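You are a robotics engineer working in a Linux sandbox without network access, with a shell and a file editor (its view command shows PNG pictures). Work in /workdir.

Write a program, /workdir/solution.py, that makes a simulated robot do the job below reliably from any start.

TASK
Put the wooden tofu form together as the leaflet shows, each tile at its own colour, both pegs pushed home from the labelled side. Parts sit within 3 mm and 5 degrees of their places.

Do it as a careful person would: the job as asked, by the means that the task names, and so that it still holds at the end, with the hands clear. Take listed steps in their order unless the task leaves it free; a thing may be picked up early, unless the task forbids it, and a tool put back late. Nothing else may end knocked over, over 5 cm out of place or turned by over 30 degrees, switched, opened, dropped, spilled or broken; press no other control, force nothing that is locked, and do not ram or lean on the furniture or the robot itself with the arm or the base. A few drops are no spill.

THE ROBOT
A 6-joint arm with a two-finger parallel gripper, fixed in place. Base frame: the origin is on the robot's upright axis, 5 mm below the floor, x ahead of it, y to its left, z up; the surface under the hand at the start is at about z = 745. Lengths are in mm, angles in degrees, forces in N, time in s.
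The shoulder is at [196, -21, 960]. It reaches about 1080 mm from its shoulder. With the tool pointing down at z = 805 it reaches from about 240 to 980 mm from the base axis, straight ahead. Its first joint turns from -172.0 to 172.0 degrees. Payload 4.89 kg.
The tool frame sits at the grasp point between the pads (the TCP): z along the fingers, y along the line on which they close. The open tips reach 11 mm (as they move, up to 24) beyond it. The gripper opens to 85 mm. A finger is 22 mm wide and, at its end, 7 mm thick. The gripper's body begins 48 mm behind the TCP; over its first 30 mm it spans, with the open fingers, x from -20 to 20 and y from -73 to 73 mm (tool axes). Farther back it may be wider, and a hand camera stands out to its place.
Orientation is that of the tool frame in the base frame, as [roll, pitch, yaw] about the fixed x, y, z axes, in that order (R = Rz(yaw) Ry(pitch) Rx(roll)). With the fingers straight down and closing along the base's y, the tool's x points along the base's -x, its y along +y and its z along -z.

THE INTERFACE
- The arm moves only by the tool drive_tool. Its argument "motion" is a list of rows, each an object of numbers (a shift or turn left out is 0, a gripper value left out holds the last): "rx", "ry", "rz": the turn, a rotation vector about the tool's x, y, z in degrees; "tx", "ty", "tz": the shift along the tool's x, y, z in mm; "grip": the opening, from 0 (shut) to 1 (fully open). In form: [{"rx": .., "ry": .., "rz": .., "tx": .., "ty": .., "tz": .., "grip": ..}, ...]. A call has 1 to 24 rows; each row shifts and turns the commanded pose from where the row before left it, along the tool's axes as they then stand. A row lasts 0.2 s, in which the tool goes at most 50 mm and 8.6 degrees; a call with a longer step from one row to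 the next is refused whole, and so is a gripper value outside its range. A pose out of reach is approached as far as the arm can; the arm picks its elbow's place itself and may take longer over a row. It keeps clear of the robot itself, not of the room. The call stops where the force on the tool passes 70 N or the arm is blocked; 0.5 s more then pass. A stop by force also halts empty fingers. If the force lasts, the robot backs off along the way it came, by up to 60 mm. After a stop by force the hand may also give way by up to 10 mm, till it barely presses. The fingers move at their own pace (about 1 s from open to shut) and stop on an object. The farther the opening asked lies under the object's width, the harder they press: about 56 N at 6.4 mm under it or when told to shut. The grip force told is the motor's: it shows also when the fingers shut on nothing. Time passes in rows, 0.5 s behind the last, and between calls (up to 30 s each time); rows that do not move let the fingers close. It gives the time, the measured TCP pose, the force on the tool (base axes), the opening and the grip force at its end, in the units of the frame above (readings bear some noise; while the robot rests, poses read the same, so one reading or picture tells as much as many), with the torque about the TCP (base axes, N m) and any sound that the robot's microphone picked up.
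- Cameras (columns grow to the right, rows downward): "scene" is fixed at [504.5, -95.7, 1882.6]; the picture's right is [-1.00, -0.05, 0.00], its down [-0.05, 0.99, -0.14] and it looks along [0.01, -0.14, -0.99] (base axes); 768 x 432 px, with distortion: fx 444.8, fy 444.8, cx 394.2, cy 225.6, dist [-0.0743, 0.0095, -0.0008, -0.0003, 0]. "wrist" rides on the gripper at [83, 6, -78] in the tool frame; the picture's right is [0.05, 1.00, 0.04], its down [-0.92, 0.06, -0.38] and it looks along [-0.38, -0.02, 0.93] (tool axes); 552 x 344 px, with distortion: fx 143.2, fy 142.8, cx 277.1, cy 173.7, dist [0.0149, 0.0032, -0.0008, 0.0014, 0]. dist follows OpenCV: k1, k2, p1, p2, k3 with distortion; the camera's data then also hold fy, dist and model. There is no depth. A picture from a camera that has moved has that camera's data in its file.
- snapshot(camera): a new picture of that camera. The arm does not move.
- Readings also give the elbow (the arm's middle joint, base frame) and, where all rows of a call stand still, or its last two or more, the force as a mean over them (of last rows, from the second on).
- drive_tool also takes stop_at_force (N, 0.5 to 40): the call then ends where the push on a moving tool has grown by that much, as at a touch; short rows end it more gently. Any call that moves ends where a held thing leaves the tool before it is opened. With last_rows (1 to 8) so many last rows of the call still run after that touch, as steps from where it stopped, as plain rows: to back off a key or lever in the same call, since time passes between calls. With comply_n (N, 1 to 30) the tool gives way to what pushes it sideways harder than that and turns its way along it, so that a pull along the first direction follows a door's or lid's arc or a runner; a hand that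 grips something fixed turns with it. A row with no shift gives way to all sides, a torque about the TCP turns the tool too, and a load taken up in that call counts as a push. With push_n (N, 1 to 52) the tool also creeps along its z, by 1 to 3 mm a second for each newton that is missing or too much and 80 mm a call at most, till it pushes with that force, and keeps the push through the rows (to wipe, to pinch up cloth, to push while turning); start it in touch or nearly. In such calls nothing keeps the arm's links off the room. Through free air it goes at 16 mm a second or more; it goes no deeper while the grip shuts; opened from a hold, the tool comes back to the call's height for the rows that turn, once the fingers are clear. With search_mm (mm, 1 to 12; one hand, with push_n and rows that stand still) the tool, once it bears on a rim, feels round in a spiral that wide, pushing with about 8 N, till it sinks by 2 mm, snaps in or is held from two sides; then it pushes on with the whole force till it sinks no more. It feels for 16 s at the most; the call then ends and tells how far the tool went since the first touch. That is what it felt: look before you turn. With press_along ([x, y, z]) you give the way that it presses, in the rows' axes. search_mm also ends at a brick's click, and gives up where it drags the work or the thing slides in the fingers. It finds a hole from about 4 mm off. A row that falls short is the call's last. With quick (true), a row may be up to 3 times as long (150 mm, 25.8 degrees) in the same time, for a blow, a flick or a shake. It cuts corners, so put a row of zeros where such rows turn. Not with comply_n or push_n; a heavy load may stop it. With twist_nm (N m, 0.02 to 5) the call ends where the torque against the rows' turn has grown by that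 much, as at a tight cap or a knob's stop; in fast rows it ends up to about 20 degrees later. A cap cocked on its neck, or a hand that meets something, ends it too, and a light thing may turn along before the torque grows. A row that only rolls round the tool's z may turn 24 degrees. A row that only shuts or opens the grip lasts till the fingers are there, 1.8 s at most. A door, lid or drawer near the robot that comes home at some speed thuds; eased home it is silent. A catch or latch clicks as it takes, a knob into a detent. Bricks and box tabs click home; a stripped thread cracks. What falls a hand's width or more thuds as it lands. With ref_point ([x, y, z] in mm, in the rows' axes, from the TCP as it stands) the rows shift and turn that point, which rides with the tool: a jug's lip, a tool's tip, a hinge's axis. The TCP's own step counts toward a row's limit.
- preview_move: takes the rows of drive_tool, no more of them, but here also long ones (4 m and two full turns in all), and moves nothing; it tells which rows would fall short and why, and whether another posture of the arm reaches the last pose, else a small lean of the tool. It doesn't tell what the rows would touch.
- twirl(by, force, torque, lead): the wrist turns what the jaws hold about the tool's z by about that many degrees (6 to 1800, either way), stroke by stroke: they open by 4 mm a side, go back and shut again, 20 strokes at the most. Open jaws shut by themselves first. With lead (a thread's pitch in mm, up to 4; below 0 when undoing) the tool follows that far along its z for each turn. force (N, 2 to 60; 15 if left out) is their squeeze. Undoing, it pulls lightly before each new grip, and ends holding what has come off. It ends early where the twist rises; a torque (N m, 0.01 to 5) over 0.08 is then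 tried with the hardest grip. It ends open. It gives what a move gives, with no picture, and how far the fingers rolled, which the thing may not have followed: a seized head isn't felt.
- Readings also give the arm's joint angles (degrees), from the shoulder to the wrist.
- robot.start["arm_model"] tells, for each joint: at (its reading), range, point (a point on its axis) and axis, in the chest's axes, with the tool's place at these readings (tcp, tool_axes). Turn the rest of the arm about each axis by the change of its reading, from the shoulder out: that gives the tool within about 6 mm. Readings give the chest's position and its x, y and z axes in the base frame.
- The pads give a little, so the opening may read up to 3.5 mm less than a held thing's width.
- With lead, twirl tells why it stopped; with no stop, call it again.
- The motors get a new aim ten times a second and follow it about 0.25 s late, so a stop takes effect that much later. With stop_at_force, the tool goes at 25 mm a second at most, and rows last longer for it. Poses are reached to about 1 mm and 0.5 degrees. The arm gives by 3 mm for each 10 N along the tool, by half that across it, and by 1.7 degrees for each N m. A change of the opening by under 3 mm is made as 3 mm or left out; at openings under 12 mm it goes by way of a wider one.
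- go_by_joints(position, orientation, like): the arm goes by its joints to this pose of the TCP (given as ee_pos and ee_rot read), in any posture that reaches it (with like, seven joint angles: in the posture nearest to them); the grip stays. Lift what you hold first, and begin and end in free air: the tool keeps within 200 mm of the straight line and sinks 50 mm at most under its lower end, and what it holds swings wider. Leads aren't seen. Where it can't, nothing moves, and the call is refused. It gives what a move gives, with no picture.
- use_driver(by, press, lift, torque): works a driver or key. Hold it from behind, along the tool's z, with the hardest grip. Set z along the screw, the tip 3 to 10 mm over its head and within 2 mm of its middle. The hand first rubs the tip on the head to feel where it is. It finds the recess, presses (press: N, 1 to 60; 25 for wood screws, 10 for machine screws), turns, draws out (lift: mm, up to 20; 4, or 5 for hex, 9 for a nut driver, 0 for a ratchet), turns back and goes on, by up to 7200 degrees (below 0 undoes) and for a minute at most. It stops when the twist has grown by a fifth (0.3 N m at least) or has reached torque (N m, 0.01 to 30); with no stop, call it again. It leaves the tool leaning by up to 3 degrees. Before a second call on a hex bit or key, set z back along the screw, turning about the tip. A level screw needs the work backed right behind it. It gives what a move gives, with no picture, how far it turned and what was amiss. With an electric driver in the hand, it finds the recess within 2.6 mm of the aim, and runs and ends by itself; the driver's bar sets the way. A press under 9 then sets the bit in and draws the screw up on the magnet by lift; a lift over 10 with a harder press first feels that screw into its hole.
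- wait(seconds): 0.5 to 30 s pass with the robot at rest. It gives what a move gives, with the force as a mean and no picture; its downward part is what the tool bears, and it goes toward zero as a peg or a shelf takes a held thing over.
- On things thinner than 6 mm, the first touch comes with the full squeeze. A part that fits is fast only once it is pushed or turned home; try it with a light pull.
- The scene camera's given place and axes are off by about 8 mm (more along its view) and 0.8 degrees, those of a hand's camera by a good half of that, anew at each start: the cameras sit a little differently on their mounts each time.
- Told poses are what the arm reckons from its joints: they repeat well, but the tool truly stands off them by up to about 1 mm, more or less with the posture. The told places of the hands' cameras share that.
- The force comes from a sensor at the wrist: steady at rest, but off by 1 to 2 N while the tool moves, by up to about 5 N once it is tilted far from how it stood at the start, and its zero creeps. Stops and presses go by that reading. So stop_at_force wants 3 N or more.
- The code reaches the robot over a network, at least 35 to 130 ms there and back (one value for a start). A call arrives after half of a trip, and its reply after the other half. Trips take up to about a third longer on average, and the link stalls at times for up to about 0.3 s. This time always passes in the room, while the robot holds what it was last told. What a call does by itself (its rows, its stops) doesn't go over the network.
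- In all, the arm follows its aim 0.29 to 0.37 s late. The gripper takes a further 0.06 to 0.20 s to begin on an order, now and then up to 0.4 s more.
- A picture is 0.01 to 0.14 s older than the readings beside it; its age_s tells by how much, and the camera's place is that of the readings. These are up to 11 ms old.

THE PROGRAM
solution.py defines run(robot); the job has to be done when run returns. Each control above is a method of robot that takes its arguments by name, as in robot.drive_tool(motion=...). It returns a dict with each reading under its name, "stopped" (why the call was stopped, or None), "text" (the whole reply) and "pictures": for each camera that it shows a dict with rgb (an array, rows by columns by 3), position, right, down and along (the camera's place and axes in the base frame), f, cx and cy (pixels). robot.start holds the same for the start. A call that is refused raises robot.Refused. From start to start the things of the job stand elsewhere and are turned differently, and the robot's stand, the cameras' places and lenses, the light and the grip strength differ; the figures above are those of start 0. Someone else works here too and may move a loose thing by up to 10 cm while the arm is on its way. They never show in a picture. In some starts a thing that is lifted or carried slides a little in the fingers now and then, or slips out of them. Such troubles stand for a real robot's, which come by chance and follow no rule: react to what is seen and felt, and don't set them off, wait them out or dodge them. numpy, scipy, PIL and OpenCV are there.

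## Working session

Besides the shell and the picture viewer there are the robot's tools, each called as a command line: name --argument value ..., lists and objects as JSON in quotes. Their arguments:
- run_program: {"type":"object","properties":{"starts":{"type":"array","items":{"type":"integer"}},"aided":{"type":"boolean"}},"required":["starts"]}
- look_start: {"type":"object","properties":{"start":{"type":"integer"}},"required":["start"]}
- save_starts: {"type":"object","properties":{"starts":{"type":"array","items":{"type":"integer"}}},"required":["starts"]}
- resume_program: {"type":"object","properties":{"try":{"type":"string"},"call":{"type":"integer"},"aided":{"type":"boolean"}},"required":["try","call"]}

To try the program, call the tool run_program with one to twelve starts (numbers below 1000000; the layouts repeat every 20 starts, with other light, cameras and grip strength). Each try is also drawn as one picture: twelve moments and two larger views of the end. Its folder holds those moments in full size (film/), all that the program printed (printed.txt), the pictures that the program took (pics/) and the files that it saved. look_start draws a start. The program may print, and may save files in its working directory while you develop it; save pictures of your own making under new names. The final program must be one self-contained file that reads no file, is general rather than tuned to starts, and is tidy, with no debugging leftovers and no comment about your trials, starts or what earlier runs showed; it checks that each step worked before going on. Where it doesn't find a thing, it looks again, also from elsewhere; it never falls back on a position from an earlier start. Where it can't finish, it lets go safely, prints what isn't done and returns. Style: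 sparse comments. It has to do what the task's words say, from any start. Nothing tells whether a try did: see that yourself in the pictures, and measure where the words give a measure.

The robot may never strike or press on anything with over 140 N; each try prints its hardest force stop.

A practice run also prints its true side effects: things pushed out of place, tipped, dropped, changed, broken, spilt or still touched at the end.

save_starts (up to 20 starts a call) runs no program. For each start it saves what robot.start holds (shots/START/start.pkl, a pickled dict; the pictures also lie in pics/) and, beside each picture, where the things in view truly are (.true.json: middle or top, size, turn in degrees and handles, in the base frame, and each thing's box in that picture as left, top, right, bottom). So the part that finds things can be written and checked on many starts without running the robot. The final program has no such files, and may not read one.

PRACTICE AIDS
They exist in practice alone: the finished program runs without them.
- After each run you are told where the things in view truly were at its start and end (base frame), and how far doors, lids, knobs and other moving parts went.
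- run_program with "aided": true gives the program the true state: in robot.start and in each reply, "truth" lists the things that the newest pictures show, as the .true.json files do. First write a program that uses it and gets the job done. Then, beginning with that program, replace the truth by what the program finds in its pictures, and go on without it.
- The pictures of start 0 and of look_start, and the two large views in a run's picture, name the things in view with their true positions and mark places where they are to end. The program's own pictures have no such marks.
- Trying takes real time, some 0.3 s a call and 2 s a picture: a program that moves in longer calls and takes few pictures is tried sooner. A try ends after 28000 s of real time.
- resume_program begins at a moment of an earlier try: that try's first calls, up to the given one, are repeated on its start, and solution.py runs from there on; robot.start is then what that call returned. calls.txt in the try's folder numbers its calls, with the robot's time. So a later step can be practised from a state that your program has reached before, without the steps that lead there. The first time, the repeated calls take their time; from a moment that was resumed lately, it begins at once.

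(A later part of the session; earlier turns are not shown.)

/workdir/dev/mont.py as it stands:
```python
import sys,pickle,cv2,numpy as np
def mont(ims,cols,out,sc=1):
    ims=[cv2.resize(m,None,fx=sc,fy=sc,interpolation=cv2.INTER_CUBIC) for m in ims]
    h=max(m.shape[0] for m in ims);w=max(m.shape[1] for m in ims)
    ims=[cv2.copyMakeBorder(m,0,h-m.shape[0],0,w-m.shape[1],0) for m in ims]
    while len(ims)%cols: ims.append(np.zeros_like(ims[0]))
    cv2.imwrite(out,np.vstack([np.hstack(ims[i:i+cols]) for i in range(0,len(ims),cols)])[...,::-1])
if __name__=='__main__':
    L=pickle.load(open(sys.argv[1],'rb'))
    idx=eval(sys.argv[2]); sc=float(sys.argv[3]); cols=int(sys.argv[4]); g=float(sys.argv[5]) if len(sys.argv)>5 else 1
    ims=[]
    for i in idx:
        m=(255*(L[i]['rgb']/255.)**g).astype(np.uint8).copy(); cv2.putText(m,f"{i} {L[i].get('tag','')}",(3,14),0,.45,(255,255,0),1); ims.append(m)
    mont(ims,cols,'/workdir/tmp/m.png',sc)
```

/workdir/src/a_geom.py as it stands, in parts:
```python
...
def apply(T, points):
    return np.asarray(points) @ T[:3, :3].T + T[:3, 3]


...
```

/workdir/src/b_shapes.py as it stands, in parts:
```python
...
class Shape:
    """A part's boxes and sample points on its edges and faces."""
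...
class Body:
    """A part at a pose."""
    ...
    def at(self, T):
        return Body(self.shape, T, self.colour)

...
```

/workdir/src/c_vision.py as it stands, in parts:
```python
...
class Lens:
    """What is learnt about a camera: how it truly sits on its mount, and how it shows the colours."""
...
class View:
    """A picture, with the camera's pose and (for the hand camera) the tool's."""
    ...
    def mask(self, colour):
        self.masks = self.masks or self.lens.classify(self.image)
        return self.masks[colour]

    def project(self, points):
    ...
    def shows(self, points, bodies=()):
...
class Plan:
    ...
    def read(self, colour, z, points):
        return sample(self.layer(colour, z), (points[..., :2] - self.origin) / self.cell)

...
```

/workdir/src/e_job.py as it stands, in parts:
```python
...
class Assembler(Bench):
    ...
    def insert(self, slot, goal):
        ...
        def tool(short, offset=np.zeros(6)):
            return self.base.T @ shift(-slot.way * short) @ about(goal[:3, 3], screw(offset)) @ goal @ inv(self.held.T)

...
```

```bash
cd /workdir && cat src/c_vision.py
```

```text
# ---------------------------------------------------------------- vision

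FLAT = np.array([30, 30, 6, 0.05, 0.05, 20])
LOOSE = np.array([30, 30, 10, 20, 20, 20])


def ramp(x, zero, one):
    return np.clip((x - zero) / (one - zero), 0, 1)


def told_pose(data):
    axes = np.transpose([data["right"], data["down"], data["along"]])
    return pose(Rotation.from_matrix(axes).as_matrix(), data["position"])


def sample(image, pixels, method=cv2.INTER_LINEAR):
    pixels = np.asarray(pixels, np.float32)
    values = cv2.remap(image, pixels.reshape(len(pixels), -1, 2), None, method)
    return values.reshape(pixels.shape[:-1] + image.shape[2:])


class Lens:
    """What is learnt about a camera: how it truly sits on its mount, and how it shows the colours."""

    def __init__(self):
        self.fix = np.eye(4)
        self.white = np.ones(3, np.float32)
        self.hue = {"red": 0.0, "dark": 18.0, "light": 32.0, "yellow": 50.0}

    def balance(self, image):
        hue, sat, val = cv2.split(cv2.cvtColor(image / self.white, cv2.COLOR_RGB2HSV))
        return (hue + 90) % 360 - 90, sat, val

    def learn(self, views):
        pixels = np.concatenate([cv2.blur(v.image, (3, 3))[::2, ::2].reshape(-1, 3) for v in views])
        grey = pixels[pixels.min(1) > 0.62 * pixels.max(1)]
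        self.white = np.median(grey[grey.sum(1) > 0.75 * np.percentile(grey.sum(1), 97)], 0)
        hue, sat, val = self.balance(pixels[None])
        typical = {"red": (abs(hue) < 14) & (sat > 0.62) & (val > 0.8),
                   "dark": (abs(hue - 16) < 12) & (sat > 0.42) & (abs(val - 0.6) < 0.15),
                   "light": (abs(hue - 34) < 11) & (abs(sat - 0.47) < 0.11) & (val > 0.95),
                   "yellow": (abs(hue - 51) < 10) & (sat > 0.63) & (val > 1.1)}
        self.hue.update({name: float(np.median(hue[m])) for name, m in typical.items() if m.sum() > 40})
        for view in views:
            view.masks = None

    def classify(self, image):
        hue, sat, val = self.balance(cv2.GaussianBlur(image, (0, 0), 0.7))
        red, dark, light, yellow = (self.hue[k] for k in ("red", "dark", "light", "yellow"))
        chroma = sat * val
        warm = ramp(sat, 0.12, 0.34) * ramp(chroma, 0.04, 0.1) * (abs(hue - 20) < 55)
        is_red = ramp((dark - hue) / max(dark - red, 8) + (chroma - 0.45) * (chroma > 0.3), 0.35, 0.75)
        is_red *= ramp(chroma, 0.12, 0.24)
        is_yellow = ramp((hue - light) / max(yellow - light, 8) + 2 * (sat - 0.6) * (sat > 0.45), 0.4, 0.8)
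        is_light = ramp((hue - dark) / max(light - dark, 8) + 0.9 * (val - 0.55), 0.3, 0.7)
        wood = warm * (1 - is_red) * (1 - is_yellow)
        ground = np.clip(cv2.dilate(cv2.blur(val * (1 - warm), (9, 9)), np.ones((61, 61))), 0.6, 1.1)
        return {"red": warm * is_red, "yellow": warm * is_yellow,
                "light": wood * is_light, "dark": wood * (1 - is_light),
                "green": ramp(sat, 0.12, 0.34) * ramp(chroma, 0.04, 0.1) * (abs(hue - 128) < 42),
                "blue": ramp(sat, 0.08, 0.2) * ramp(chroma, 0.04, 0.08) * (abs(hue - 208) < 35),
                "black": ramp(val / ground, 0.75, 0.4) * ramp(chroma, 0.14, 0.08),
                "bare": ramp(sat, 0.2, 0.12) * ramp(val, 0.45, 0.6)}


class View:
    """A picture, with the camera's pose and (for the hand camera) the tool's."""

    def __init__(self, data, lens, tool=None, gap=None):
        self.data, self.lens, self.tool, self.gap = data, lens, tool, gap
        self.image = data["rgb"].astype(np.float32)
        self.told = told_pose(data)
        self.focal = np.array([data["f"], data.get("fy", data["f"])])
        self.size = np.array(self.image.shape[1::-1])
        self.masks = None
        self.fingers = None if tool is None else finger_boxes(gap) + np.array([[-1.5, 0.2, -1], [1.5, -0.2, 0]])

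    def from_hand(self):
        """The same picture with the tool's frame for the world."""
        twin = View(self.data, self.lens, np.eye(4), self.gap)
        twin.told, twin.masks = inv(self.tool) @ self.told, self.masks
        return twin

    @property
    def T(self):
        return self.told @ self.lens.fix

    def mask(self, colour):
        self.masks = self.masks or self.lens.classify(self.image)
        return self.masks[colour]

    def project(self, points):
        q = apply(inv(self.T), points)
        x, y = np.moveaxis(q[..., :2] / np.maximum(q[..., 2:], 1e-2), -1, 0).clip(-3, 3)
        k1, k2, p1, p2, k3 = self.data.get("dist", np.zeros(5))
        r = np.minimum(x * x + y * y, 1.2 * ((self.size / 2 / self.focal) ** 2).sum())
        radial = 1 + r * (k1 + r * (k2 + r * k3))
        bent = [x * radial + 2 * p1 * x * y + p2 * (r + 2 * x * x), y * radial + 2 * p2 * x * y + p1 * (r + 2 * y * y)]
        return np.stack(bent, -1) * self.focal + [self.data["cx"], self.data["cy"]]

    def shows(self, points, bodies=()):
        pixels = self.project(points)
        seen = ((pixels > 4) & (pixels < self.size - 5)).all(1)
        screens = [(b.T, b.shape.boxes) for b in bodies] + ([] if self.tool is None else [(self.tool, self.fingers)])
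        eye = self.T[:3, 3]
        for T, boxes in screens:
            back = inv(T)
            seen[seen] = ~blocked(apply(back, eye), apply(back, points[seen]), boxes)
        return seen


class Trace:
    """The edge points of a body that a view shows."""

    def __init__(self, view, body, others, outline, resting):
        shape = body.shape
        eye = apply(inv(body.T), view.T[:3, 3])
        outward = shape.one + shape.other
        facing = [((eye - shape.points) * n).sum(1) > 0 for n in (shape.one, shape.other)]
        keep = facing[0] | facing[1]
        if outline:
            keep = shape.convex & (facing[0] != facing[1])
            keep[keep] = ~blocked(eye, (shape.sharp + outward)[keep], shape.boxes, np.inf)
        elif resting:
            keep &= apply(body.T, shape.sharp)[:, 2] > body.foot + 1.5
        self.wanted = keep.sum()
        keep[keep] = view.shows(apply(body.T, (shape.sharp + 0.1 * outward)[keep]), [body, *others])
        self.view, self.index = view, np.flatnonzero(keep)
        self.update(body)
        if not outline and len(self.index):
            # Edges that lie close together in the picture blur into one.
            across, along = self.normal @ self.pixels.T, self.tangent @ self.pixels.T
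            edge = shape.edge[self.index]
            close = (abs(across - np.diag(across)[:, None]) < 2.8) & (abs(along - np.diag(along)[:, None]) < 2.5)
            self.index = self.index[~(close & (edge != edge[:, None]) & (abs(self.normal @ self.normal.T) > 0.7)).any(1)]
            self.update(body)

    def update(self, body):
        shape, i = body.shape, self.index
        places = apply(body.T, shape.points[i] + [0 * shape.along[i], shape.along[i], shape.one[i] + shape.other[i]])
        self.points = places[0]
        self.pixels, ahead, outside = self.view.project(places)
        self.tangent = unit(ahead - self.pixels)
        self.normal = self.tangent @ [[0, 1], [-1, 0]]
        self.normal *= np.where(((outside - self.pixels) * self.normal).sum(1) < 0, -1, 1)[:, None]

    def profile(self, image, offsets, method):
        line = self.pixels[:, None] + self.normal[:, None] * offsets[:, None]
        return sum(sample(image, line + s * self.tangent[:, None], method) for s in (-1, 0, 1)) / 3

    def measure(self, reach, colour=None):
        """Offset in pixels and strength of the nearest edge: of the colour's patch, or of any kind."""
        if colour:
            offsets = np.arange(-reach - 3, reach + 3.1)
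            values = self.profile(self.view.mask(colour), offsets, cv2.INTER_LINEAR)
            slope = (values[:, :-4] + values[:, 1:-3] - values[:, 3:-1] - values[:, 4:]) / 1.6
            offsets, step = offsets[3:-3], 1.0
        else:
            offsets = np.arange(-reach - 1, reach + 1.1, 0.5)
            values = self.profile(self.view.image, offsets, cv2.INTER_CUBIC)
            slope = norm(values[:, 2:] - values[:, :-2], axis=2) / (0.13 * self.view.lens.white.mean())
            offsets, step = offsets[2:-2], 0.5
        before, peak, after = slope[:, :-2], slope[:, 1:-1], slope[:, 2:]
        merit = ((peak >= before) & (peak > after) & (peak > 0.22)) * np.sqrt(abs(peak)) * np.exp(-(offsets / reach) ** 2)
        best = np.arange(len(merit)), merit.argmax(1)
        before, peak, after = before[best], peak[best], after[best]
        fine = np.clip(0.5 * (before - after) / np.minimum(before - 2 * peak + after, -1e-6), -0.5, 0.5)
        return offsets[best[1]] + step * fine, np.minimum(peak, 1) * (merit[best] > 0)

    def gradient(self):
        """How the points' pixels move along their normals as the points move in the world."""
        T = self.view.T
        q = apply(inv(T), self.points)
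        n = self.normal * self.view.focal / q[:, 2:]
        return np.c_[n, -(n * q[:, :2]).sum(1) / q[:, 2]] @ T[:3, :3].T


def neighbours(body, bodies, margin=90):
    room = norm(body.shape.size) / 2 + margin
    return [b for b in bodies if b is not body and norm(b.centre - body.centre) < room + norm(b.shape.size) / 2]


def fit(body, views, spread, others=(), coarse=(), fine=(3, 2, 2), calibrate=False, resting=True, pivot=None):
    """Moves a body till its edges lie on those in the views; spread is how far each of six ways may go.

    coarse and fine list search widths in pixels, for the colour's outline and for all edges.
    With calibrate, the kit's scale and the camera's place on its mount are fitted too.
    """
    start, lens = body, views[0].lens
    pivot = body.centre if pivot is None else pivot
    others = neighbours(body, others)
    stiff = np.diag(np.r_[spread, [5, 5, 5, 0.5, 0.5, 0.5, 0.05] if calibrate else []] ** -2.0)
    state = np.r_[np.zeros(6), np.r_[unscrew(lens.fix), 0] if calibrate else []]
    for reach, colour in [(r, body.colour) for r in coarse] + [(r, None) for r in fine]:
        rows, errors, weights = [], [], []
        for view in views:
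            trace = Trace(view, body, others, colour is not None, resting)
            if len(trace.index) < 4:
                continue
            error, strength = trace.measure(reach, colour)
            g = trace.gradient()
            columns = [g, np.radians(np.cross(trace.points - pivot - state[:3], g))]
            if calibrate:
                axes, eye = view.T[:3, :3], view.T[:3, 3]
                columns += [-g @ axes, -np.radians(np.cross(trace.points - eye, g)) @ axes,
                            (g * (trace.points - body.T[:3, 3])).sum(1, keepdims=True)]
            rows.append(np.hstack(columns))
            errors.append(error)
            weights.append(strength ** 2 * (0.3 if colour else 1.5))
        if not rows:
            break
        rows, errors, weights = map(np.concatenate, (rows, errors, weights))
        step = np.zeros(len(state))
        for width in (0.6, 0.35, 0.2, 0.2):
            weighted = rows.T * weights / (1 + ((errors - rows @ step) / (width * reach)) ** 2) ** 1.5
            step = np.linalg.solve(weighted @ rows + stiff, weighted @ errors - stiff @ state)
        state = state + step
        body = start.at(about(pivot, screw(state)) @ start.T)
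        if calibrate:
            lens.fix = screw(state[6:12])
            body.shape = Shape(body.kind, start.shape.scale * (1 + state[12]))
    body = body.at(body.T)
    body.score = match(body, views, others)
    return body


def match(body, views, others=()):
    """The share of a body's outline that the views bear out, in colour and edge."""
    good = count = wanted = 0
    for view in views:
        trace = Trace(view, body, others, True, True)
        wanted += trace.wanted
        if len(trace.index):
            error, strength = trace.measure(2.5)
            inside = trace.profile(view.mask(body.colour), np.array([-2.5, -1.5]), cv2.INTER_LINEAR).max(1)
            good += (ramp(inside, 0.2, 0.6) * ramp(strength, 0.2, 0.45) * ramp(abs(error), 1.8, 0.8)).sum()
            count += len(trace.index)
    return good / max(count, 0.12 * wanted, 8)


def best_views(point, views, count, others=()):
    near = point + np.r_[np.eye(3), -np.eye(3)[:2]] * 20

    def merit(view):
        ray = view.T[:3, 3] - point
        return view.shows(near, others).mean() ** 2 * ray[2] / norm(ray) ** 2

    return [v for v in sorted(views, key=merit, reverse=True)[:count] if merit(v) > 0]


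class Plan:
    """A map from above of a square patch, on which the views agree about colours at a height."""

    def __init__(self, views, centre, half, cell=2.0):
        self.views, self.cell = views, cell
        self.count = int(2 * half / cell / 8 + 1) * 8
        self.origin = np.asarray(centre[:2]) - self.count * cell / 2
        self.layers = {}

    def layer(self, colour, z):
        key = colour, round(z)
        if key not in self.layers:
            line = (np.arange(self.count // 4) * 4 + 1.5) * self.cell
            x, y = np.meshgrid(line + self.origin[0], line + self.origin[1])
            grid = np.stack([x, y, np.full_like(x, z)], -1)
            total, weights = 0.0, 1e-9
            for view in self.views:
                ray = view.T[:3, 3] - grid
                seen = view.shows(grid.reshape(-1, 3)).reshape(x.shape)
                weight = cv2.erode(seen.astype(np.float32), None) * ramp(unit(ray)[..., 2], 0.5, 0.85)
                weight, pixels = (cv2.resize(a.astype(np.float32), None, fx=4, fy=4) for a in (weight, view.project(grid)))
                total, weights = total + weight * sample(view.mask(colour), pixels), weights + weight
            self.layers[key] = (total / weights).astype(np.float32)
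        return self.layers[key]

    def read(self, colour, z, points):
        return sample(self.layer(colour, z), (points[..., :2] - self.origin) / self.cell)

    def guesses(self, body, floor, count, known=()):
        """Likely poses of a body that rests at a height on the face that it has downward now."""
        body = body.at(shift(np.r_[-body.centre[:2], floor - body.foot]) @ body.T)
        boxes = np.sort(apply(body.T, body.shape.solids), 1)
        heights = [boxes[1, 1, 2]] if body.kind == "base" else np.unique(boxes[:2, 1, 2].round() - 1)
        lo, hi = boxes.min((0, 1)) - 12, boxes.max((0, 1)) + 12
        x, y = (a.ravel() for a in np.meshgrid(np.arange(lo[0], hi[0], 1.1), np.arange(lo[1], hi[1], 1.1)))
        pad = int(norm(hi[:2] - lo[:2]) / self.cell)
        layers, probes = [], []
        for level, z in enumerate(heights):
            layers.append(np.pad(ramp(self.layer(body.colour, z), 0.3, 0.85), pad))
            cut = boxes[(boxes[:, 0, 2] < z) & (boxes[:, 1, 2] >= z)][..., :2]
            depth = box_distance(np.c_[x, y], cut)
            for sign, where in ((1, depth < -1.5), (-1, abs(depth - 2.5 * self.cell) < self.cell)):
                chosen = np.random.default_rng(0).choice(np.flatnonzero(where), 60)
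                probes += [(x[i], y[i], level, sign / 60 / len(heights)) for i in chosen]
        layers, probes = np.array(layers), np.array(probes)
        stride = 2 if body.shape.size[0] > 150 else 1
        cells = np.argwhere(layers[0, ::stride, ::stride] > 0.5) * stride
        places = np.c_[self.origin + (cells[:, ::-1] - pad) * self.cell, np.full(len(cells), heights[0] - 2)]
        free = cv2.erode(layers[0], np.ones((int(min(hi[:2] - lo[:2]) / self.cell) + 2,) * 2))[tuple(cells.T)] < 0.5
        for other in known:
            free[free] = box_distance(apply(inv(other.T), places[free]), other.shape.solids) > 1
        cells, places = cells[free], places[free, :2]
        if not len(cells):
            return []
        flat = cells @ [layers.shape[2], 1]
        period = PERIOD[body.kind] if body.up[2] else 360
        yaws = np.arange(0, period, min(7.5, 300 * self.cell / body.shape.size.max()))
        scores = []
        for yaw in yaws:
            u, v = (probes[:, :2] @ turn(Z * yaw)[:2, :2].T / self.cell).round().astype(int).T
            offsets = probes[:, 2].astype(int) * layers[0].size + v * layers.shape[2] + u
            scores.append(layers.ravel()[flat[:, None] + offsets] @ probes[:, 3].astype(np.float32))
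        score, yaw = np.max(scores, 0), yaws[np.argmax(scores, 0)]
        found = []
        while len(found) < count and score.max() > 0.25:
            i = score.argmax()
            found.append(body.at(shift(np.r_[places[i], 0]) @ turn(Z * yaw[i]) @ body.T))
            found[-1].score = score[i]
            local = (places - places[i]) @ turn(Z * yaw[i])[:2, :2]
            score[(abs(local) < (hi - lo)[:2] / 2 - 8).all(1)] = 0
        return found


def refine(guess, views, others=(), coarse=(8, 5, 3), count=4):
    """Fits a resting part, lying flat if that does as well as lying askew."""
    views = best_views(guess.centre, views, count, neighbours(guess, others))
    if not views:
        return guess.at(guess.T)
    askew = fit(guess, views, LOOSE, others, coarse)
    flat = fit((askew if askew.tilt < 6 else guess).levelled(), views, FLAT, others, coarse[1:])
    return flat if flat.score > askew.score - (0.05 if askew.tilt < 2.5 else 0) else askew


def overlaps(body, others):
    points = apply(body.T, body.shape.skin[::3] * 0.8 + body.shape.centre * 0.2)
    return any((box_distance(apply(inv(b.T), points), b.shape.boxes) < 0).mean() > 0.2
               for b in neighbours(body, others, 0))


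FACES = {"side": [X * 90, X * 180], "cross": [X * 90, X * 180], "bar": [X * 90], "tile": [X * 90],
         "block": [X * 90], "peg": [Y * 90, Y * -90, Y * 180, X * 90]}


def detect(plan, model, floors, count, known, fallen=False, least=0.6):
    """Up to count parts like the model, upright or (if fallen) on any face."""
    faces = [np.zeros(3)] + (FACES[model.kind] if fallen else [])
    guesses = [g for face in faces for z in floors for g in plan.guesses(model.at(turn(face)), z, count + 2, known)]
    fits = []
    for guess in sorted(guesses, key=lambda g: -g.score)[:3 * count + 3 * len(faces)]:
        sure = [b for b in fits if b.score > 0.9 and not fallen]
        if len(sure) < count and not overlaps(guess, sure):
            fits.append(refine(guess, plan.views, [*known, *sure]))
    found = []
    for body in sorted(fits, key=lambda b: -b.score):
        if body.score > least and min(floors) - 5 < body.foot < max(floors) + 8 and not overlaps(body, [*known, *found]):
            found.append(body)
    return found[:count]


def label_colours(base, views):
    """For each cell, how much of each tile colour its label shows."""
    points = apply(base.T, np.array([[x, -63, 26.2] for x in CELLS]) * base.shape.scale)
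    seen = [view.shows(points, [base]) for view in views]
    total = sum(np.array([sample(v.mask(c), v.project(points)) * s for c in TILE_COLOURS]) for v, s in zip(views, seen))
    return (total / np.maximum(np.sum(seen, 0), 1)).T


def detect_base(views, centre, half, table, scales):
    """The best fit of the base, with its labels on its -y side, or None."""
    plan = Plan(views, centre, half, cell=4.0)
    guesses = [g for s in scales for g in plan.guesses(Body(Shape("base", s), np.eye(4)), table, 2)]
    fits = []
    for guess in sorted(guesses, key=lambda g: -g.score)[:3]:
        near = best_views(guess.centre, views, 4)
        if near:
            base = fit(guess, near, FLAT * [1, 1, 3, 1, 1, 1], coarse=(12, 8, 5, 3), fine=())
            base.T = max((base.T, base.T @ turn(Z * 180)), key=lambda T: label_colours(base.at(T), near).sum())
            base.score += guess.score + label_colours(base, near).max(1).mean()
            fits.append(base)
    return max(fits, key=lambda b: b.score, default=None)
```

```bash
cd /workdir && cat src/e_job.py; cat dev/hook.py; cat dev/build.sh
```

```text
# ---------------------------------------------------------------- the bench

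KIT = ([("bar", None, 1), ("side", None, 2), ("cross", None, 4), ("block", None, 3), ("peg", None, 2)]
       + [("tile", colour, 1) for colour in TILE_COLOURS])
TABLE_ABOUT = 745.0
TRAVEL = 160.0


class Setback(Exception):
    """A step went wrong and has to be taken up again."""


def note(*words):
    pass


class Bench:
    """Knows where things are, and takes the hand about among them."""

    def __init__(self, robot):
        self.arm = Arm(robot)
        self.table = TABLE_ABOUT
        self.base = self.held = None
        self.loose, self.slots, self.shapes = [], [], {}

    @property
    def scale(self):
        return self.base.shape.scale

    def form(self):
        return [self.base] + [s.part.at(self.base.T @ s.part.T) for s in self.slots if s.filled] if self.base else []

    def bodies(self):
        return self.form() + self.loose

    def carried(self, tool):
        return [self.held.at(tool @ self.held.T)] if self.held else []

    def clearance(self, points, bodies):
        return min([points[:, 2].min() - self.table] + [b.distance(points) for b in bodies])

    def raised(self, T):
        """The pose above T at which the hand and its load pass over everything."""
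        lowest = min([apply(T, hand_points(20))[:, 2].min()] + [b.foot for b in self.carried(T)])
        return self.arm.within_reach(shift(Z * max(0, self.table + TRAVEL - lowest)) @ T)

    def drive(self, path, **options):
        stopped = self.arm.follow(path, **options)
        if stopped and "as much as was asked" not in stopped:
            note("stopped:", stopped)
        self.check_hold()
        return stopped

    def move(self, T, step=45, **options):
        return self.drive(self.arm.line(self.arm.aim, T, step), **options)

    def check_hold(self):
        if self.held:
            width = grip_width(self.held)
            if self.arm.reply["stopped"] and self.arm.gap > width - 5 and "as much as was asked" not in self.arm.reply["stopped"]:
                self.arm.rest()
            if self.arm.gap < width - 5:
                self.held = None
                raise Setback("the part slipped out of the fingers")

    def go(self, T, gap=None):
        """Up, across at travel height, and down while feeling for anything in the way."""
        arm = self.arm
        here, there = self.raised(arm.aim), self.raised(T)
        if self.drive(arm.line(arm.aim, here, 25) + arm.arc(here, there, 35 if self.held else 45)):
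            raise Setback("the arm was stopped on its way")
        if gap is not None and abs(gap - arm.gap) > 1:
            arm.grip(gap)
        if there[2, 3] > T[2, 3] + 0.1 and self.move(T, 20, stop_at_force=6):
            raise Setback("the hand met something on its way down")

    def look(self, point, distance, way, dip):
        """A picture of a point from travel height or above; way is measured from the arm's heading."""
        self.go(self.raised(self.arm.facing(point, distance, heading(point - self.arm.shoulder) + way, dip)), OPEN)
        return self.arm.picture()

    def look_round(self, point, count=2):
        side = 90 if wrap(heading(-self.arm.aim[:3, 0]) - heading(point - self.arm.shoulder)) > 0 else -90
        outward = unit((point - self.arm.shoulder) * [1, 1, 0])
        across = np.cross(Z, outward) * np.sign(side)
        spots = [(-85, 0, 70), (60, 30, 85), (0, -90, 75), (-30, 100, 88)]
        return [self.look(point + a * outward + b * across, 230, side, dip) for a, b, dip in spots[:count]]

    def sweep(self, middle):
        foot = np.r_[self.arm.shoulder[:2], self.table]
        spots = [(480, a) for a in (-50, -25, 0, 25, 50)] + [(760, a) for a in (40, 24, 8, -8, -24, -40)]
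        return [self.look(foot + turn(Z * (middle + a))[:3, 0] * r, 340, -90, 86) for r, a in spots]

    def find_base(self):
        """Finds the base, and on it measures the kit's scale and the hand camera's true place."""
        arm = self.arm
        scene = View(arm.robot.start["pictures"]["scene"], Lens())
        scene.lens.learn([scene])
        hint = detect_base([scene], arm.shoulder, 1000, self.table, (1.0,))
        start = heading(arm.tool[:3, 3] - arm.shoulder)
        ways = [heading(hint.centre - arm.shoulder)] if hint and hint.score > 1.3 else []
        views = []
        for way in ways + [start, start + 60, start - 60]:
            views += self.sweep(way)
            arm.lens.learn(views)
            base = detect_base(views, arm.shoulder, 1000, self.table, (0.94, 1.0, 1.06))
            note("base", hint and hint.score, base and base.score)
            if not base or base.score < 1.3:
                continue
            close = [self.look(apply(base.T, [x, 0, 40]), distance, turned, dip) for x, distance, turned, dip in
                     ((-50, 230, -150, 70), (50, 260, -85, 55), (-60, 230, -10, 85), (0, 270, 0, 50),
                      (-40, 260, 70, 55), (50, 230, 140, 70))]
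            if abs(wrap(heading(base.centre - arm.shoulder) - way)) > 15:
                views = self.sweep(heading(base.centre - arm.shoulder))
            base = fit(base, close, FLAT * [1, 1, 3, 1, 1, 1], coarse=(14, 10, 6, 4, 3), calibrate=True)
            same = [v for v in best_views(base.centre, views, 6) if match(base, [v]) > 0.3]
            base = fit(base, close + same, FLAT, fine=(3, 2, 2, 1.5), calibrate=True)
            note("calibrated", base.score, len(same), base.shape.scale * 290, base.foot, unscrew(arm.lens.fix))
            if base.score > 0.65 and len(same) > 2:
                self.base, self.table = base, base.foot
                self.shapes = {kind: Shape(kind, self.scale) for kind in DRAWINGS}
                return views + close
            arm.lens.fix, views = np.eye(4), []
        raise Setback("the base was not found")

    def take_stock(self, views, centre, half, fallen=None):
        """Adds the parts that the views show and that aren't accounted for."""
        plan = Plan(views, centre, half)
        for least in (0.78, 0.62):
            for kind, colour, count in KIT:
                model = Body(self.shapes[kind], np.eye(4), colour)
                count -= sum(alike(b, model) for b in self.bodies())
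                floors = self.table + TRAY * self.scale * np.arange(3 if kind == "tile" else 2)
                if count > 0:
                    self.loose += detect(plan, model, floors, count, self.bodies(), kind == fallen, least)
        note("stock", [(b.kind, round(b.score, 2)) for b in self.loose])

    def refit_base(self, views):
        """Follows the base's small shifts. False if it isn't about where it was."""
        others = self.form()[1:] + self.loose + self.carried(views[-1].tool)
        spread = [10, 10, 0.3, 0.02, 0.02, 5]
        base = fit(self.base, views, spread, others)
        if base.score < 0.7:
            base = max(base, fit(self.base, views, spread, others, coarse=(14, 8, 5, 3)), key=lambda b: b.score)
        note("  base", base.score, unscrew(inv(self.base.T) @ base.T))
        if base.score > 0.55:
            self.base = base
        return base.score > 0.55

    def find_part(self, slot):
        """A loose part for the slot, seen afresh, and the views of it."""
        for attempt in range(4):
            choice = [b for b in self.loose if alike(b, slot.part)]
            if not choice:
                self.take_stock(self.sweep(heading(self.base.centre - self.arm.shoulder) + 7 * attempt),
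                                self.base.centre, 750, slot.part.kind)
                continue
            part = max(choice, key=lambda b: self.ease(b, slot))
            views = self.look_round(part.centre)
            for old in [part] + neighbours(part, self.loose, 20):
                self.loose.remove(old)
                new = refine(old, views, self.bodies())
                if new.score > 0.68:
                    self.loose.append(new)
                elif old is not part and len(best_views(old.centre, views, 2)) < 2:
                    self.loose.append(old)
                if old is part:
                    seen = new
                    note("  seen", new.score, new.tilt, new.foot - self.table, unscrew(inv(old.T) @ new.T))
            if seen in self.loose:
                return seen, views
            self.take_stock(views, part.centre, 260, part.kind)
        raise Setback("no such part was found")


def alike(a, b):
    return a.kind == b.kind and a.colour == b.colour


def grip_width(held):
    return {"side": 10, "cross": 10, "tile": 48.5, "block": 18, "bar": 36, "peg": 16}[held.kind] * held.shape.scale


# ---------------------------------------------------------------- assembly


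class Slot:
    """A part's place in the base's frame. It goes in along way, and may catch at rims short of its place."""

    def __init__(self, name, shape, place, rims, yaw=0, colour=None, way=-Z):
        self.name, self.way = name, way
        self.seat = shift(np.multiply(place, shape.scale)) @ turn(Z * yaw)
        self.part = Body(shape, self.seat, colour)
        self.rims = np.multiply(rims, shape.scale)
        self.aim = self.seat
        self.filled = False


def make_slots(shapes, colours):
    scale = shapes["base"].scale
    slots = [Slot("mould side", shapes["side"], (0, y, 20), [6]) for y in (30, -30)]
    for i in (0, 2, 1):
        slot = Slot(colours[i] + " tile", shapes["tile"], (CELLS[i], 0, 20), [50, 6] if i == 1 else [44], colour=colours[i])
        if i != 1:
            # The hand is too wide to go down beside a post: the tile is laid on the rib and then slid off it.
            slot.aim = shift([np.sign(CELLS[i]) * (117 * scale - 71), 0, 26 * scale])
        slots.append(slot)
    slots += [Slot("cross board", shapes["cross"], (RIBS[i], 0, 26), [44, 22], 90) for i in (1, 2, 0, 3)]
    slots += [Slot("press block", shapes["block"], (x, 0, 32), [38]) for x in CELLS]
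    slots += [Slot("press bar", shapes["bar"], (0, 0, 90), [40])]
    return slots + [Slot("locking peg", shapes["peg"], (x, 2, 106.6), [38, 33], way=Y) for x in POSTS]


def grasps(part):
    """Tool poses in the frame of an upright part, each with a cost."""
    scale, top = part.shape.scale, part.shape.size[2]
    both = (0, 180)
    options = {
        "side": itertools.product((0, -12, 12, -60, 60), (20, 13), both, (0, -12, 12, -24, 24)),
        "cross": itertools.product((0, -4, 4, -9, 9), (18, 11), both, (0, -15, 15, 30, 37, 44)),
        "tile": itertools.product((0, -8, 8), (5.5,), range(0, 360, 90), (0,)),
        "block": itertools.product((0,), (20,), range(0, 360, 90), (0, -15, 15)),
        "bar": itertools.product((-45, -30, -60, 0), (12, 8), both, (0, -12, 12)),
        "peg": itertools.product((23,), (12,), (-90,), (0, -15, 15, -30)),
    }[part.kind]
    if part.kind == "peg":
        options = [*options, *itertools.product((-23,), (12,), (90,), (0, -15, 15, 30))]
    found = []
    for x, depth, yaw, pitch in options:
        G = (turn(Z * yaw) @ shift([x * scale, 0, top - depth * scale]) @ turn(Y * pitch) @ DOWN
             @ shift(-Z * tip_reach(grip_width(part))))
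        first = found[0][2] if found else (x, depth)
        found.append((abs(x - first[0]) / 30 + (first[1] - depth) / 12 + abs(pitch) / 20, G, first))
    return [f[:2] for f in found]


def feeling_pattern(slot):
    """Offsets to try in the base's axes, the likeliest first."""
    if slot.part.kind == "peg":
        return [np.array([x, 0, z, 0, 0, 0]) for x in (0, 1.5, -1.5) for z in (0, 0.5, -0.5, 1, -1, 1.5, -1.5, 2, -2)]
    arm = slot.part.shape.size[0] / 2
    steps = sorted(itertools.product(range(-3, 4), range(-3, 4), (0, -1, 1)), key=lambda s: norm(np.multiply(s, [1, 1, 1.3])))
    return [0.55 * np.array([i, j, 0, 0, 0, np.degrees(k / arm)]) for i, j, k in steps]


class Assembler(Bench):

    def plan_grasp(self, part, slot):
        """The best (cost, grasp, opening, part's pose in the slot) that suits both picking and placing."""
        arm, width = self.arm, grip_width(part)
        near = neighbours(part, self.bodies(), 150)
        placing = hand_points(width + 5)
        openings = [(width + extra, hand_points(width + extra)) for extra in (16, 7)]
        best = (np.inf,)
        for cost, G in sorted(grasps(part), key=lambda g: g[0]):
            pick = part.T @ G
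            if cost >= best[0] or not (arm.reaches(pick) and arm.reaches(shift(Z * 65) @ pick)):
                continue
            cost += max(0, 40 - arm.posture(pick)[1]) / 20
            picking, gap = min((crowding(self.clearance(apply(pick, points), near)) + (width + 16 - gap) / 15, gap)
                               for gap, points in openings)
            for yaw in range(0, 360, PERIOD[part.kind]):
                goal = slot.aim @ turn(Z * yaw)
                place = self.base.T @ goal @ G
                total = cost + picking + abs(arm.posture(place)[2]) / 400
                if total < best[0] and arm.reaches(place) and arm.reaches(shift(Z * (self.table + TRAVEL - goal[2, 3] - self.base.foot)) @ place):
                    form = [b.at(shift(-Z * 4) @ b.T) for b in self.form()]
                    total += crowding(self.clearance(apply(place, placing), form))
                    if total < best[0]:
                        best = total, G, gap, goal
        return best

    def ease(self, part, slot):
        return -min(self.plan_grasp(part, slot)[0], 100) + 5 * part.score

    def pick(self, part, views, G, gap):
        arm = self.arm
        self.go(shift(Z * 35) @ part.T @ G, gap)
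        view = arm.picture()
        self.loose.remove(part)
        spread = LOOSE if part.tilt > 1 else FLAT
        part = fit(part, views + [view], spread, self.bodies())
        score = match(part, [view], self.bodies())
        note("  pre-grasp", score, part)
        self.loose.append(part)
        if score < 0.5:
            raise Setback("the part is no longer where it was")
        target = part.T @ G
        self.move(shift(part.T[:3, :3] @ part.up * 28) @ target, 20, stop_at_force=4)
        self.move(target, 3, stop_at_force=4)
        note("  at grasp", unscrew(inv(target) @ arm.tool))
        if norm(arm.tool[:3, 3] - target[:3, 3]) > 2.5:
            raise Setback("the fingers met something beside the part")
        arm.grip(0)
        note("  gap", arm.gap, grip_width(part), arm.reply["finger_force"], arm.force)
        if not -4.5 < arm.gap - grip_width(part) < 1.5:
            arm.grip(gap)
            raise Setback("the fingers didn't close on the part")
        self.loose.remove(part)
        self.held = part.at(between_pads(inv(arm.tool) @ part.T))
        self.move(shift(Z * 15) @ arm.aim, 5)
        self.move(shift(Z * 50) @ arm.aim, 15)

    def refit_held(self, view):
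        """Measures how the part sits in the fingers, where it may have slid."""
        hand = [view.from_hand()]
        pads = Z * (tip_reach(self.arm.gap) - 8)
        options = dict(resting=False, pivot=pads)
        firm = fit(self.held, hand, [0.5, 0.5, 0.3, 0.15, 1.5, 0.4], **options)
        slid = fit(self.held, hand, [8, 0.5, 8, 0.15, 12, 0.4], coarse=(16, 10, 6, 3), **options)
        note("  held", firm.score, unscrew(about(-pads, firm.T @ inv(self.held.T))), slid.score, unscrew(about(-pads, slid.T @ inv(self.held.T))))
        self.held = slid if slid.score > firm.score + 0.06 else firm

    def sight(self):
        """Measures the held part and the base in one picture."""
        view = self.arm.picture()
        self.refit_held(view)
        if not self.refit_base([view]):
            raise Setback("the base is no longer where it was")

    def insert(self, slot, goal):
        arm = self.arm

        def tool(short, offset=np.zeros(6)):
            return self.base.T @ shift(-slot.way * short) @ about(goal[:3, 3], screw(offset)) @ goal @ inv(self.held.T)

        def remaining():
            return (tool(0)[:3, 3] - arm.tool[:3, 3]) @ self.base.T[:3, :3] @ slot.way

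        hover = slot.rims[0] + 5
        self.go(self.raised(tool(hover)))
        self.sight()
        self.go(tool(hover))
        pattern = feeling_pattern(slot)
        for tries in (6, 14, 40):
            self.sight()
            short = hover
            for n, offset in enumerate(pattern[:tries]):
                self.move(tool(short, offset), 4)
                self.move(tool(-2, offset), 2, stop_at_force=3.5)
                left = remaining()
                note("  feel", n, left, unscrew(inv(goal) @ inv(self.base.T) @ arm.tool @ self.held.T), arm.force, arm.torque)
                if 1.8 < left < slot.rims[-1] - 6:
                    self.move(tool(-2, offset), 2, stop_at_force=10)
                    left = remaining()
                    note("  push", left, arm.force)
                    if slot.part.kind == "peg":
                        return
                if left < 1.8:
                    return
                short = left + 3
                self.move(shift(self.base.T[:3, :3] @ slot.way * -3) @ arm.aim, 4)
            self.move(shift(self.base.T[:3, :3] @ slot.way * (short - hover)) @ arm.aim, 4)
        raise Setback("the part doesn't go in")

    def let_go(self):
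        gap = grip_width(self.held) + 6
        self.held = None
        self.arm.grip(gap)
        self.move(shift(Z * 25) @ self.arm.aim, 6)

    def slide_tile(self, slot):
        """Pushes a tile off the rib into its cell with the shut fingers."""
        outward = np.sign(slot.seat[0, 3])
        self.move(self.raised(self.arm.aim), 25)
        yaw = 90 * np.sign(wrap(heading(-self.arm.aim[:3, 0]) - heading(self.base.T[:3, 0])))

        def behind(x, lead):
            place = [x - outward * (24.25 * self.scale + 7.5 + lead), 0, 33.5 * self.scale + tip_reach(0)]
            return self.base.T @ shift(place) @ turn(Z * yaw) @ DOWN

        self.go(behind(slot.aim[0, 3], 5), 0)
        self.move(behind(slot.seat[0, 3], -2), 1.5, stop_at_force=4)
        note("  slid", unscrew(inv(behind(slot.seat[0, 3], 0)) @ self.arm.tool)[:3])
        self.move(shift(self.base.T[:3, 0] * -3 * outward) @ self.arm.aim)

    def inspect(self, slot):
        views = self.look_round(apply(self.base.T, slot.seat[:3, 3] * [0.6, 0, 1]))
        slot.filled = True
        self.refit_base(views)
        slot.filled = False
        part = fit(slot.part.at(self.base.T @ slot.seat), views, [3, 3, 3, 3, 3, 3], self.bodies(), fine=(4, 3, 2, 2))
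        note("  inspect", part.score, unscrew(inv(self.base.T @ slot.seat) @ part.T), part)
        slot.filled = True

    def install(self, slot):
        note(slot.name)
        part, views = self.find_part(slot)
        cost, *plan = self.plan_grasp(part, slot)
        if cost > 40:
            raise Setback("there is no room to take the part")
        G, gap, goal = plan
        note("  plan", cost, gap, G[:3, 3], angle(G[:3, 2], -Z))
        self.pick(part, views, G, gap)
        self.insert(slot, goal)
        self.let_go()
        if slot.aim is not slot.seat:
            self.slide_tile(slot)
        self.inspect(slot)

    def assemble(self):
        views = self.find_base()
        shown = label_colours(self.base, views)
        order = max(itertools.permutations(range(3)), key=lambda p: shown[range(3), p].sum())
        self.slots = make_slots(self.shapes, [TILE_COLOURS[i] for i in order])
        self.take_stock(views, self.base.centre, 750)
        for slot in self.slots:
            for _ in range(3):
                try:
                    self.install(slot)
                    break
                except Setback as why:
                    print(f"{slot.name}: {why}")
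                    if self.held:
                        return
            else:
                return


def crowding(room):
    return max(0, 4 - room) ** 2 / 2


def between_pads(H):
    """A part's pose in the tool's frame once the pads have centred and squared it."""
    k = abs(H[1, :3]).argmax()
    H = about(Z * 15, turn(swing(H[:3, k], Y * np.sign(H[1, k])))) @ H
    return shift(-Y * H[1, 3]) @ H


def run(robot):
    job = Assembler(robot)
    job.assemble()


import pickle, time, traceback
np.set_printoptions(suppress=True, precision=2, linewidth=200)
_L = dict(log=[], notes=[], truth=None)
_job = [None]
def _cmp(b):
    tr = [t for t in _L['truth'] or [] if b.kind in t['name']]
    if not tr: return ''
    t = min(tr, key=lambda t: norm(t['centre'] - b.centre))
    return f"[vs truth {apply(b.T, Z * b.shape.size[2] / 2) - t['centre']} y{wrap(heading(b.T[:3, 0]) - t['yaw'], PERIOD[b.kind]):.1f} t{b.tilt:.0f}/{t['tilt']}]"
def note(*w):
    s = ' '.join(f'{x:.2f}' if isinstance(x, (float, np.floating)) else _cmp(x) if isinstance(x, Body) else str(x).replace('np.float64', '') for x in w)
    _L['notes'].append(f"{_job[0].arm.reply['clock']:.0f}s p{len(_L['log']) - 1} " + ' '.join(s.split()).join(['  ' * s.startswith(' '), '']))
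_print = print
def print(*w):
    note('PRINT', *w); _print(*w)
_picture = Arm.picture
def _pic(self):
    v = _picture(self); j = _job[0]
    f = lambda b: (b.kind, b.colour, b.T, b.shape.scale)
    _L['log'].append(dict(v.data, tool=v.tool, gap=v.gap, fix=self.lens.fix, white=self.lens.white, hue=dict(self.lens.hue), truth=_L['truth'],
                          bodies=[f(b) for b in j.bodies()], held=j.held and f(j.held), tag=''))
    return v
Arm.picture = _pic
class _Spy:
    def __init__(s, r): s.r = r; s.start = r.start; s.Refused = r.Refused
    def __getattr__(s, n):
        def call(**k):
            o = getattr(s.r, n)(**k)
            if o.get('truth') and n == 'snapshot': _L['truth'] = o['truth']
            for l in o['text'].splitlines():
                if 'sound' in l or 'heard' in l: note('SOUND', l)
            return o
        return call
_init = Bench.__init__
def _i(self, r): _job[0] = self; _init(self, r)
Bench.__init__ = _i
_run = run
def run(robot):
    t = time.time()
    try: _run(_Spy(robot))
    except Exception: print(traceback.format_exc()[-700:])
    _print('filled', sum(s.filled for s in _job[0].slots), 'real', round(time.time() - t), 'cpu', round(time.process_time()))
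    open('notes.txt', 'w').write('\n'.join(_L['notes']) + '\n')
    for l in _L['log']: l['rgb'] = None
    pickle.dump(_L, open('log.pkl', 'wb'))
cd /workdir; cat src/*.py > solution.py; [ "$1" = dev ] && cat dev/hook.py >> solution.py; python3 -c "import solution"; rm -rf __pycache__
```

```bash
cd /workdir && ls runs/008_start4 runs/008_start4/pics | head -80; sed -n 1,200p runs/008_start4/calls.txt | cut -c1-260 | sed -n 55,85p; cat dev/t1.py
```

```text
runs/008_start4:
calls.txt
film
film.png
log.pkl
notes.txt
pics
printed.txt
solution.py

runs/008_start4/pics:
000_scene.json
000_scene.png
000_wrist.json
000_wrist.png
004_wrist.json
004_wrist.png
006_wrist.json
006_wrist.png
009_wrist.json
009_wrist.png
011_wrist.json
011_wrist.png
013_wrist.json
013_wrist.png
016_wrist.json
016_wrist.png
018_wrist.json
018_wrist.png
020_wrist.json
020_wrist.png
023_wrist.json
023_wrist.png
025_wrist.json
025_wrist.png
027_wrist.json
027_wrist.png
030_wrist.json
030_wrist.png
033_wrist.json
033_wrist.png
035_wrist.json
035_wrist.png
038_wrist.json
038_wrist.png
040_wrist.json
040_wrist.png
043_wrist.json
043_wrist.png
046_wrist.json
046_wrist.png
048_wrist.json
048_wrist.png
054_wrist.json
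054_wrist.png
064_wrist.json
064_wrist.png
068_wrist.json
068_wrist.png
092_wrist.json
092_wrist.png
142_wrist.json
142_wrist.png
55 103.5 s drive_tool
56 105.2 s drive_tool
57 106.5 s drive_tool
58 107.8 s drive_tool
59 109.2 s drive_tool
60 110.5 s drive_tool
61 111.8 s drive_tool
62 113.3 s drive_tool
63 114.6 s drive_tool
64 115.9 s drive_tool
65 117.5 s drive_tool
66 118.8 s drive_tool
67 120.1 s drive_tool
68 121.3 s drive_tool
69 122.6 s drive_tool
70 123.9 s drive_tool
71 125.4 s drive_tool
72 126.7 s drive_tool
73 128.0 s drive_tool
74 128.1 s snapshot
75 129.7 s drive_tool
76 130.8 s drive_tool
77 132.1 s drive_tool
78 133.4 s drive_tool
79 135.1 s drive_tool
80 136.4 s drive_tool
81 137.7 s drive_tool
82 139.2 s drive_tool
83 140.5 s drive_tool
84 141.8 s drive_tool
85 143.3 s drive_tool
import os;os.environ['OMP_NUM_THREADS']='1'
import sys,pickle,time,glob
exec(''.join(open(f).read() for f in sorted(glob.glob('/workdir/src/[a-d]_*.py'))))
np.set_printoptions(suppress=True,precision=2,linewidth=170)
def kind(n): return [k for k in DRAWINGS if k in n][0]
def cmp(b,tr):
    t=min([t for t in tr if b.kind in t['name']],key=lambda t:norm(t['centre']-b.centre))
    d=apply(b.T,Z*b.shape.size[2]/2)-t['centre'];y=wrap(heading(b.T[:3,0])-t['yaw'],PERIOD[b.kind])
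    bad=norm(d)>1.8 or abs(y)>1.5 or abs(b.tilt-t['tilt'])>2
    return f"{b.kind} {b.score:.2f}"+(f" <<{d} y{y:.1f} t{b.tilt:.0f}/{t['tilt']}>>" if bad else '')
if __name__=='__main__':
  for f in sys.argv[1:]:
    d=pickle.load(open(f+'/log.pkl','rb'));lens=Lens();tr=d['truth']
    V=[View(l,lens,l['tool'],l['gap']) for l in d['log']];S=V[:10];C=V[10:16]
    t0=time.time();lens.learn(S+C)
    b=detect_base(S,[560,-200],700,745,(.94,1,1.06));print(f,{k:round(v) for k,v in lens.hue.items()},cmp(b,tr),b.shape.scale,round(time.time()-t0,1))
    b=fit(b,C,FLAT*[1,1,3,1,1,1],coarse=(14,10,6,4,3),fine=(3,2,2,1.5),calibrate=True)
    print(cmp(b,tr),round(b.shape.scale*290,1),tr[0]['size'][0],unscrew(lens.fix),round(time.time()-t0,1))
    s=b.shape.scale;z=b.foot;plan=Plan(S+C,b.centre,700);known=[b]
    for k,n,c in [('bar',1,None),('side',2,None),('cross',4,None),('block',3,None),('peg',2,None)]+[('tile',1,c) for c in TILE_COLOURS]:
        F=detect(plan,Body(Shape(k,s),np.eye(4),c),[z,z+8*s]+[z+16*s]*(k=='tile'),n,known);known+=F
        print('  ',len(F),n,[cmp(x,tr) for x in F],round(time.time()-t0,1))
    for i in sorted({v.data['tag'] for v in V[16:]}):
        g=min(known,key=lambda b:norm(b.centre-tr[i]['centre']));o=[k for k in known if k is not g]
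        print(cmp(refine(g,[v for v in V if v.data['tag']==i],o),tr),end='; ')
    print(round(time.time()-t0,1))
def overlay(v,bodies,sc=2,at=None,half=70):
    m=cv2.resize((255*(v.image/255.)**.7).astype(np.uint8),None,fx=sc,fy=sc,interpolation=cv2.INTER_CUBIC)
    for b in bodies:
        P=apply(b.T,b.shape.sharp+.1*(b.shape.one+b.shape.other))
        for x,y in ((v.project(P[v.shows(P,bodies)])+.5)*sc-.5).round().astype(int): m[y,x]=(0,255,255)
    if at is not None:
        x,y=np.clip(v.project(at),half,v.size-half).astype(int)*sc;m=m[y-half*sc:y+half*sc,x-half*sc:x+half*sc]
    return m
def classes(v):
    C=dict(red=(255,0,0),yellow=(255,255,0),light=(255,190,130),dark=(130,50,20),green=(0,200,0),blue=(60,120,255),black=(255,0,255),bare=(120,120,120))
    return np.clip(sum(v.mask(k)[...,None]*np.array(c) for k,c in C.items()),0,255).astype(np.uint8)
from mont import mont
```

```bash
cd /workdir && cat > dev/ld.py <<'E'
import os;os.environ['OMP_NUM_THREADS']='1'
import sys,pickle,time,glob
sys.path.insert(0,'/workdir/dev')
exec(''.join(open(f).read() for f in sorted(glob.glob('/workdir/src/*.py'))))
np.set_printoptions(suppress=True,precision=2,linewidth=170)
from mont import mont
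def load(run):
    run=glob.glob(f'/workdir/runs/{run}*')[0]
    d=pickle.load(open(run+'/log.pkl','rb'));pics=sorted(glob.glob(run+'/pics/*_wrist.png'),key=lambda p:int(os.path.basename(p).split('_')[0]))[-len(d['log']):]
    lens=Lens();last=d['log'][-1];lens.fix,lens.white,lens.hue=last['fix'],last['white'],last['hue']
    V=[];sh={}
    def B(t):
        k=(t[0],t[3])
        if k not in sh: sh[k]=Shape(*k)
        return Body(sh[k],t[2],t[1])
    for l,p in zip(d['log'],pics):
        l['rgb']=cv2.imread(p)[...,::-1];v=View(l,lens,l['tool'],l['gap']);v.bodies=[B(t) for t in l['bodies']];v.held=l['held'] and B(l['held']);v.truth=l['truth'];v.file=p;V.append(v)
    return V
def overlay(v,bodies=None,sc=2,at=None,half=70):
    if bodies is None: bodies=v.bodies+([v.held.at(v.tool@v.held.T)] if v.held else [])
    m=cv2.resize((255*(v.image/255.)**.7).astype(np.uint8),None,fx=sc,fy=sc,interpolation=cv2.INTER_CUBIC)
    for b in bodies:
        P=apply(b.T,b.shape.sharp+.1*(b.shape.one+b.shape.other))
        for x,y in ((v.project(P[v.shows(P,bodies)])+.5)*sc-.5).round().astype(int): m[y,x]=(0,255,255)
    if at is not None:
        x,y=np.clip(v.project(at),half,v.size-half).astype(int)*sc;m=m[y-half*sc:y+half*sc,x-half*sc:x+half*sc]
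    return m
def classes(v):
    C=dict(red=(255,0,0),yellow=(255,255,0),light=(255,190,130),dark=(130,50,20),green=(0,200,0),blue=(60,120,255),black=(255,0,255),bare=(120,120,120))
    return np.clip(sum(v.mask(k)[...,None]*np.array(c) for k,c in C.items()),0,255).astype(np.uint8)
if __name__=='__main__':
    V=load(sys.argv[1]);sc=int(os.environ.get('SC',2))
    mont([overlay(V[int(i)],[] if os.environ.get('RAW') else None,sc) for i in sys.argv[2:]],int(os.environ.get('C',2)),'/workdir/tmp/o.png',1)
E
cat dev/mont.py; python3 dev/ld.py 008 20 21 22 23
```

```text
import sys,pickle,cv2,numpy as np
def mont(ims,cols,out,sc=1):
    ims=[cv2.resize(m,None,fx=sc,fy=sc,interpolation=cv2.INTER_CUBIC) for m in ims]
    h=max(m.shape[0] for m in ims);w=max(m.shape[1] for m in ims)
    ims=[cv2.copyMakeBorder(m,0,h-m.shape[0],0,w-m.shape[1],0) for m in ims]
    while len(ims)%cols: ims.append(np.zeros_like(ims[0]))
    cv2.imwrite(out,np.vstack([np.hstack(ims[i:i+cols]) for i in range(0,len(ims),cols)])[...,::-1])
if __name__=='__main__':
    L=pickle.load(open(sys.argv[1],'rb'))
    idx=eval(sys.argv[2]); sc=float(sys.argv[3]); cols=int(sys.argv[4]); g=float(sys.argv[5]) if len(sys.argv)>5 else 1
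    ims=[]
    for i in idx:
        m=(255*(L[i]['rgb']/255.)**g).astype(np.uint8).copy(); cv2.putText(m,f"{i} {L[i].get('tag','')}",(3,14),0,.45,(255,255,0),1); ims.append(m)
    mont(ims,cols,'/workdir/tmp/m.png',sc)
```

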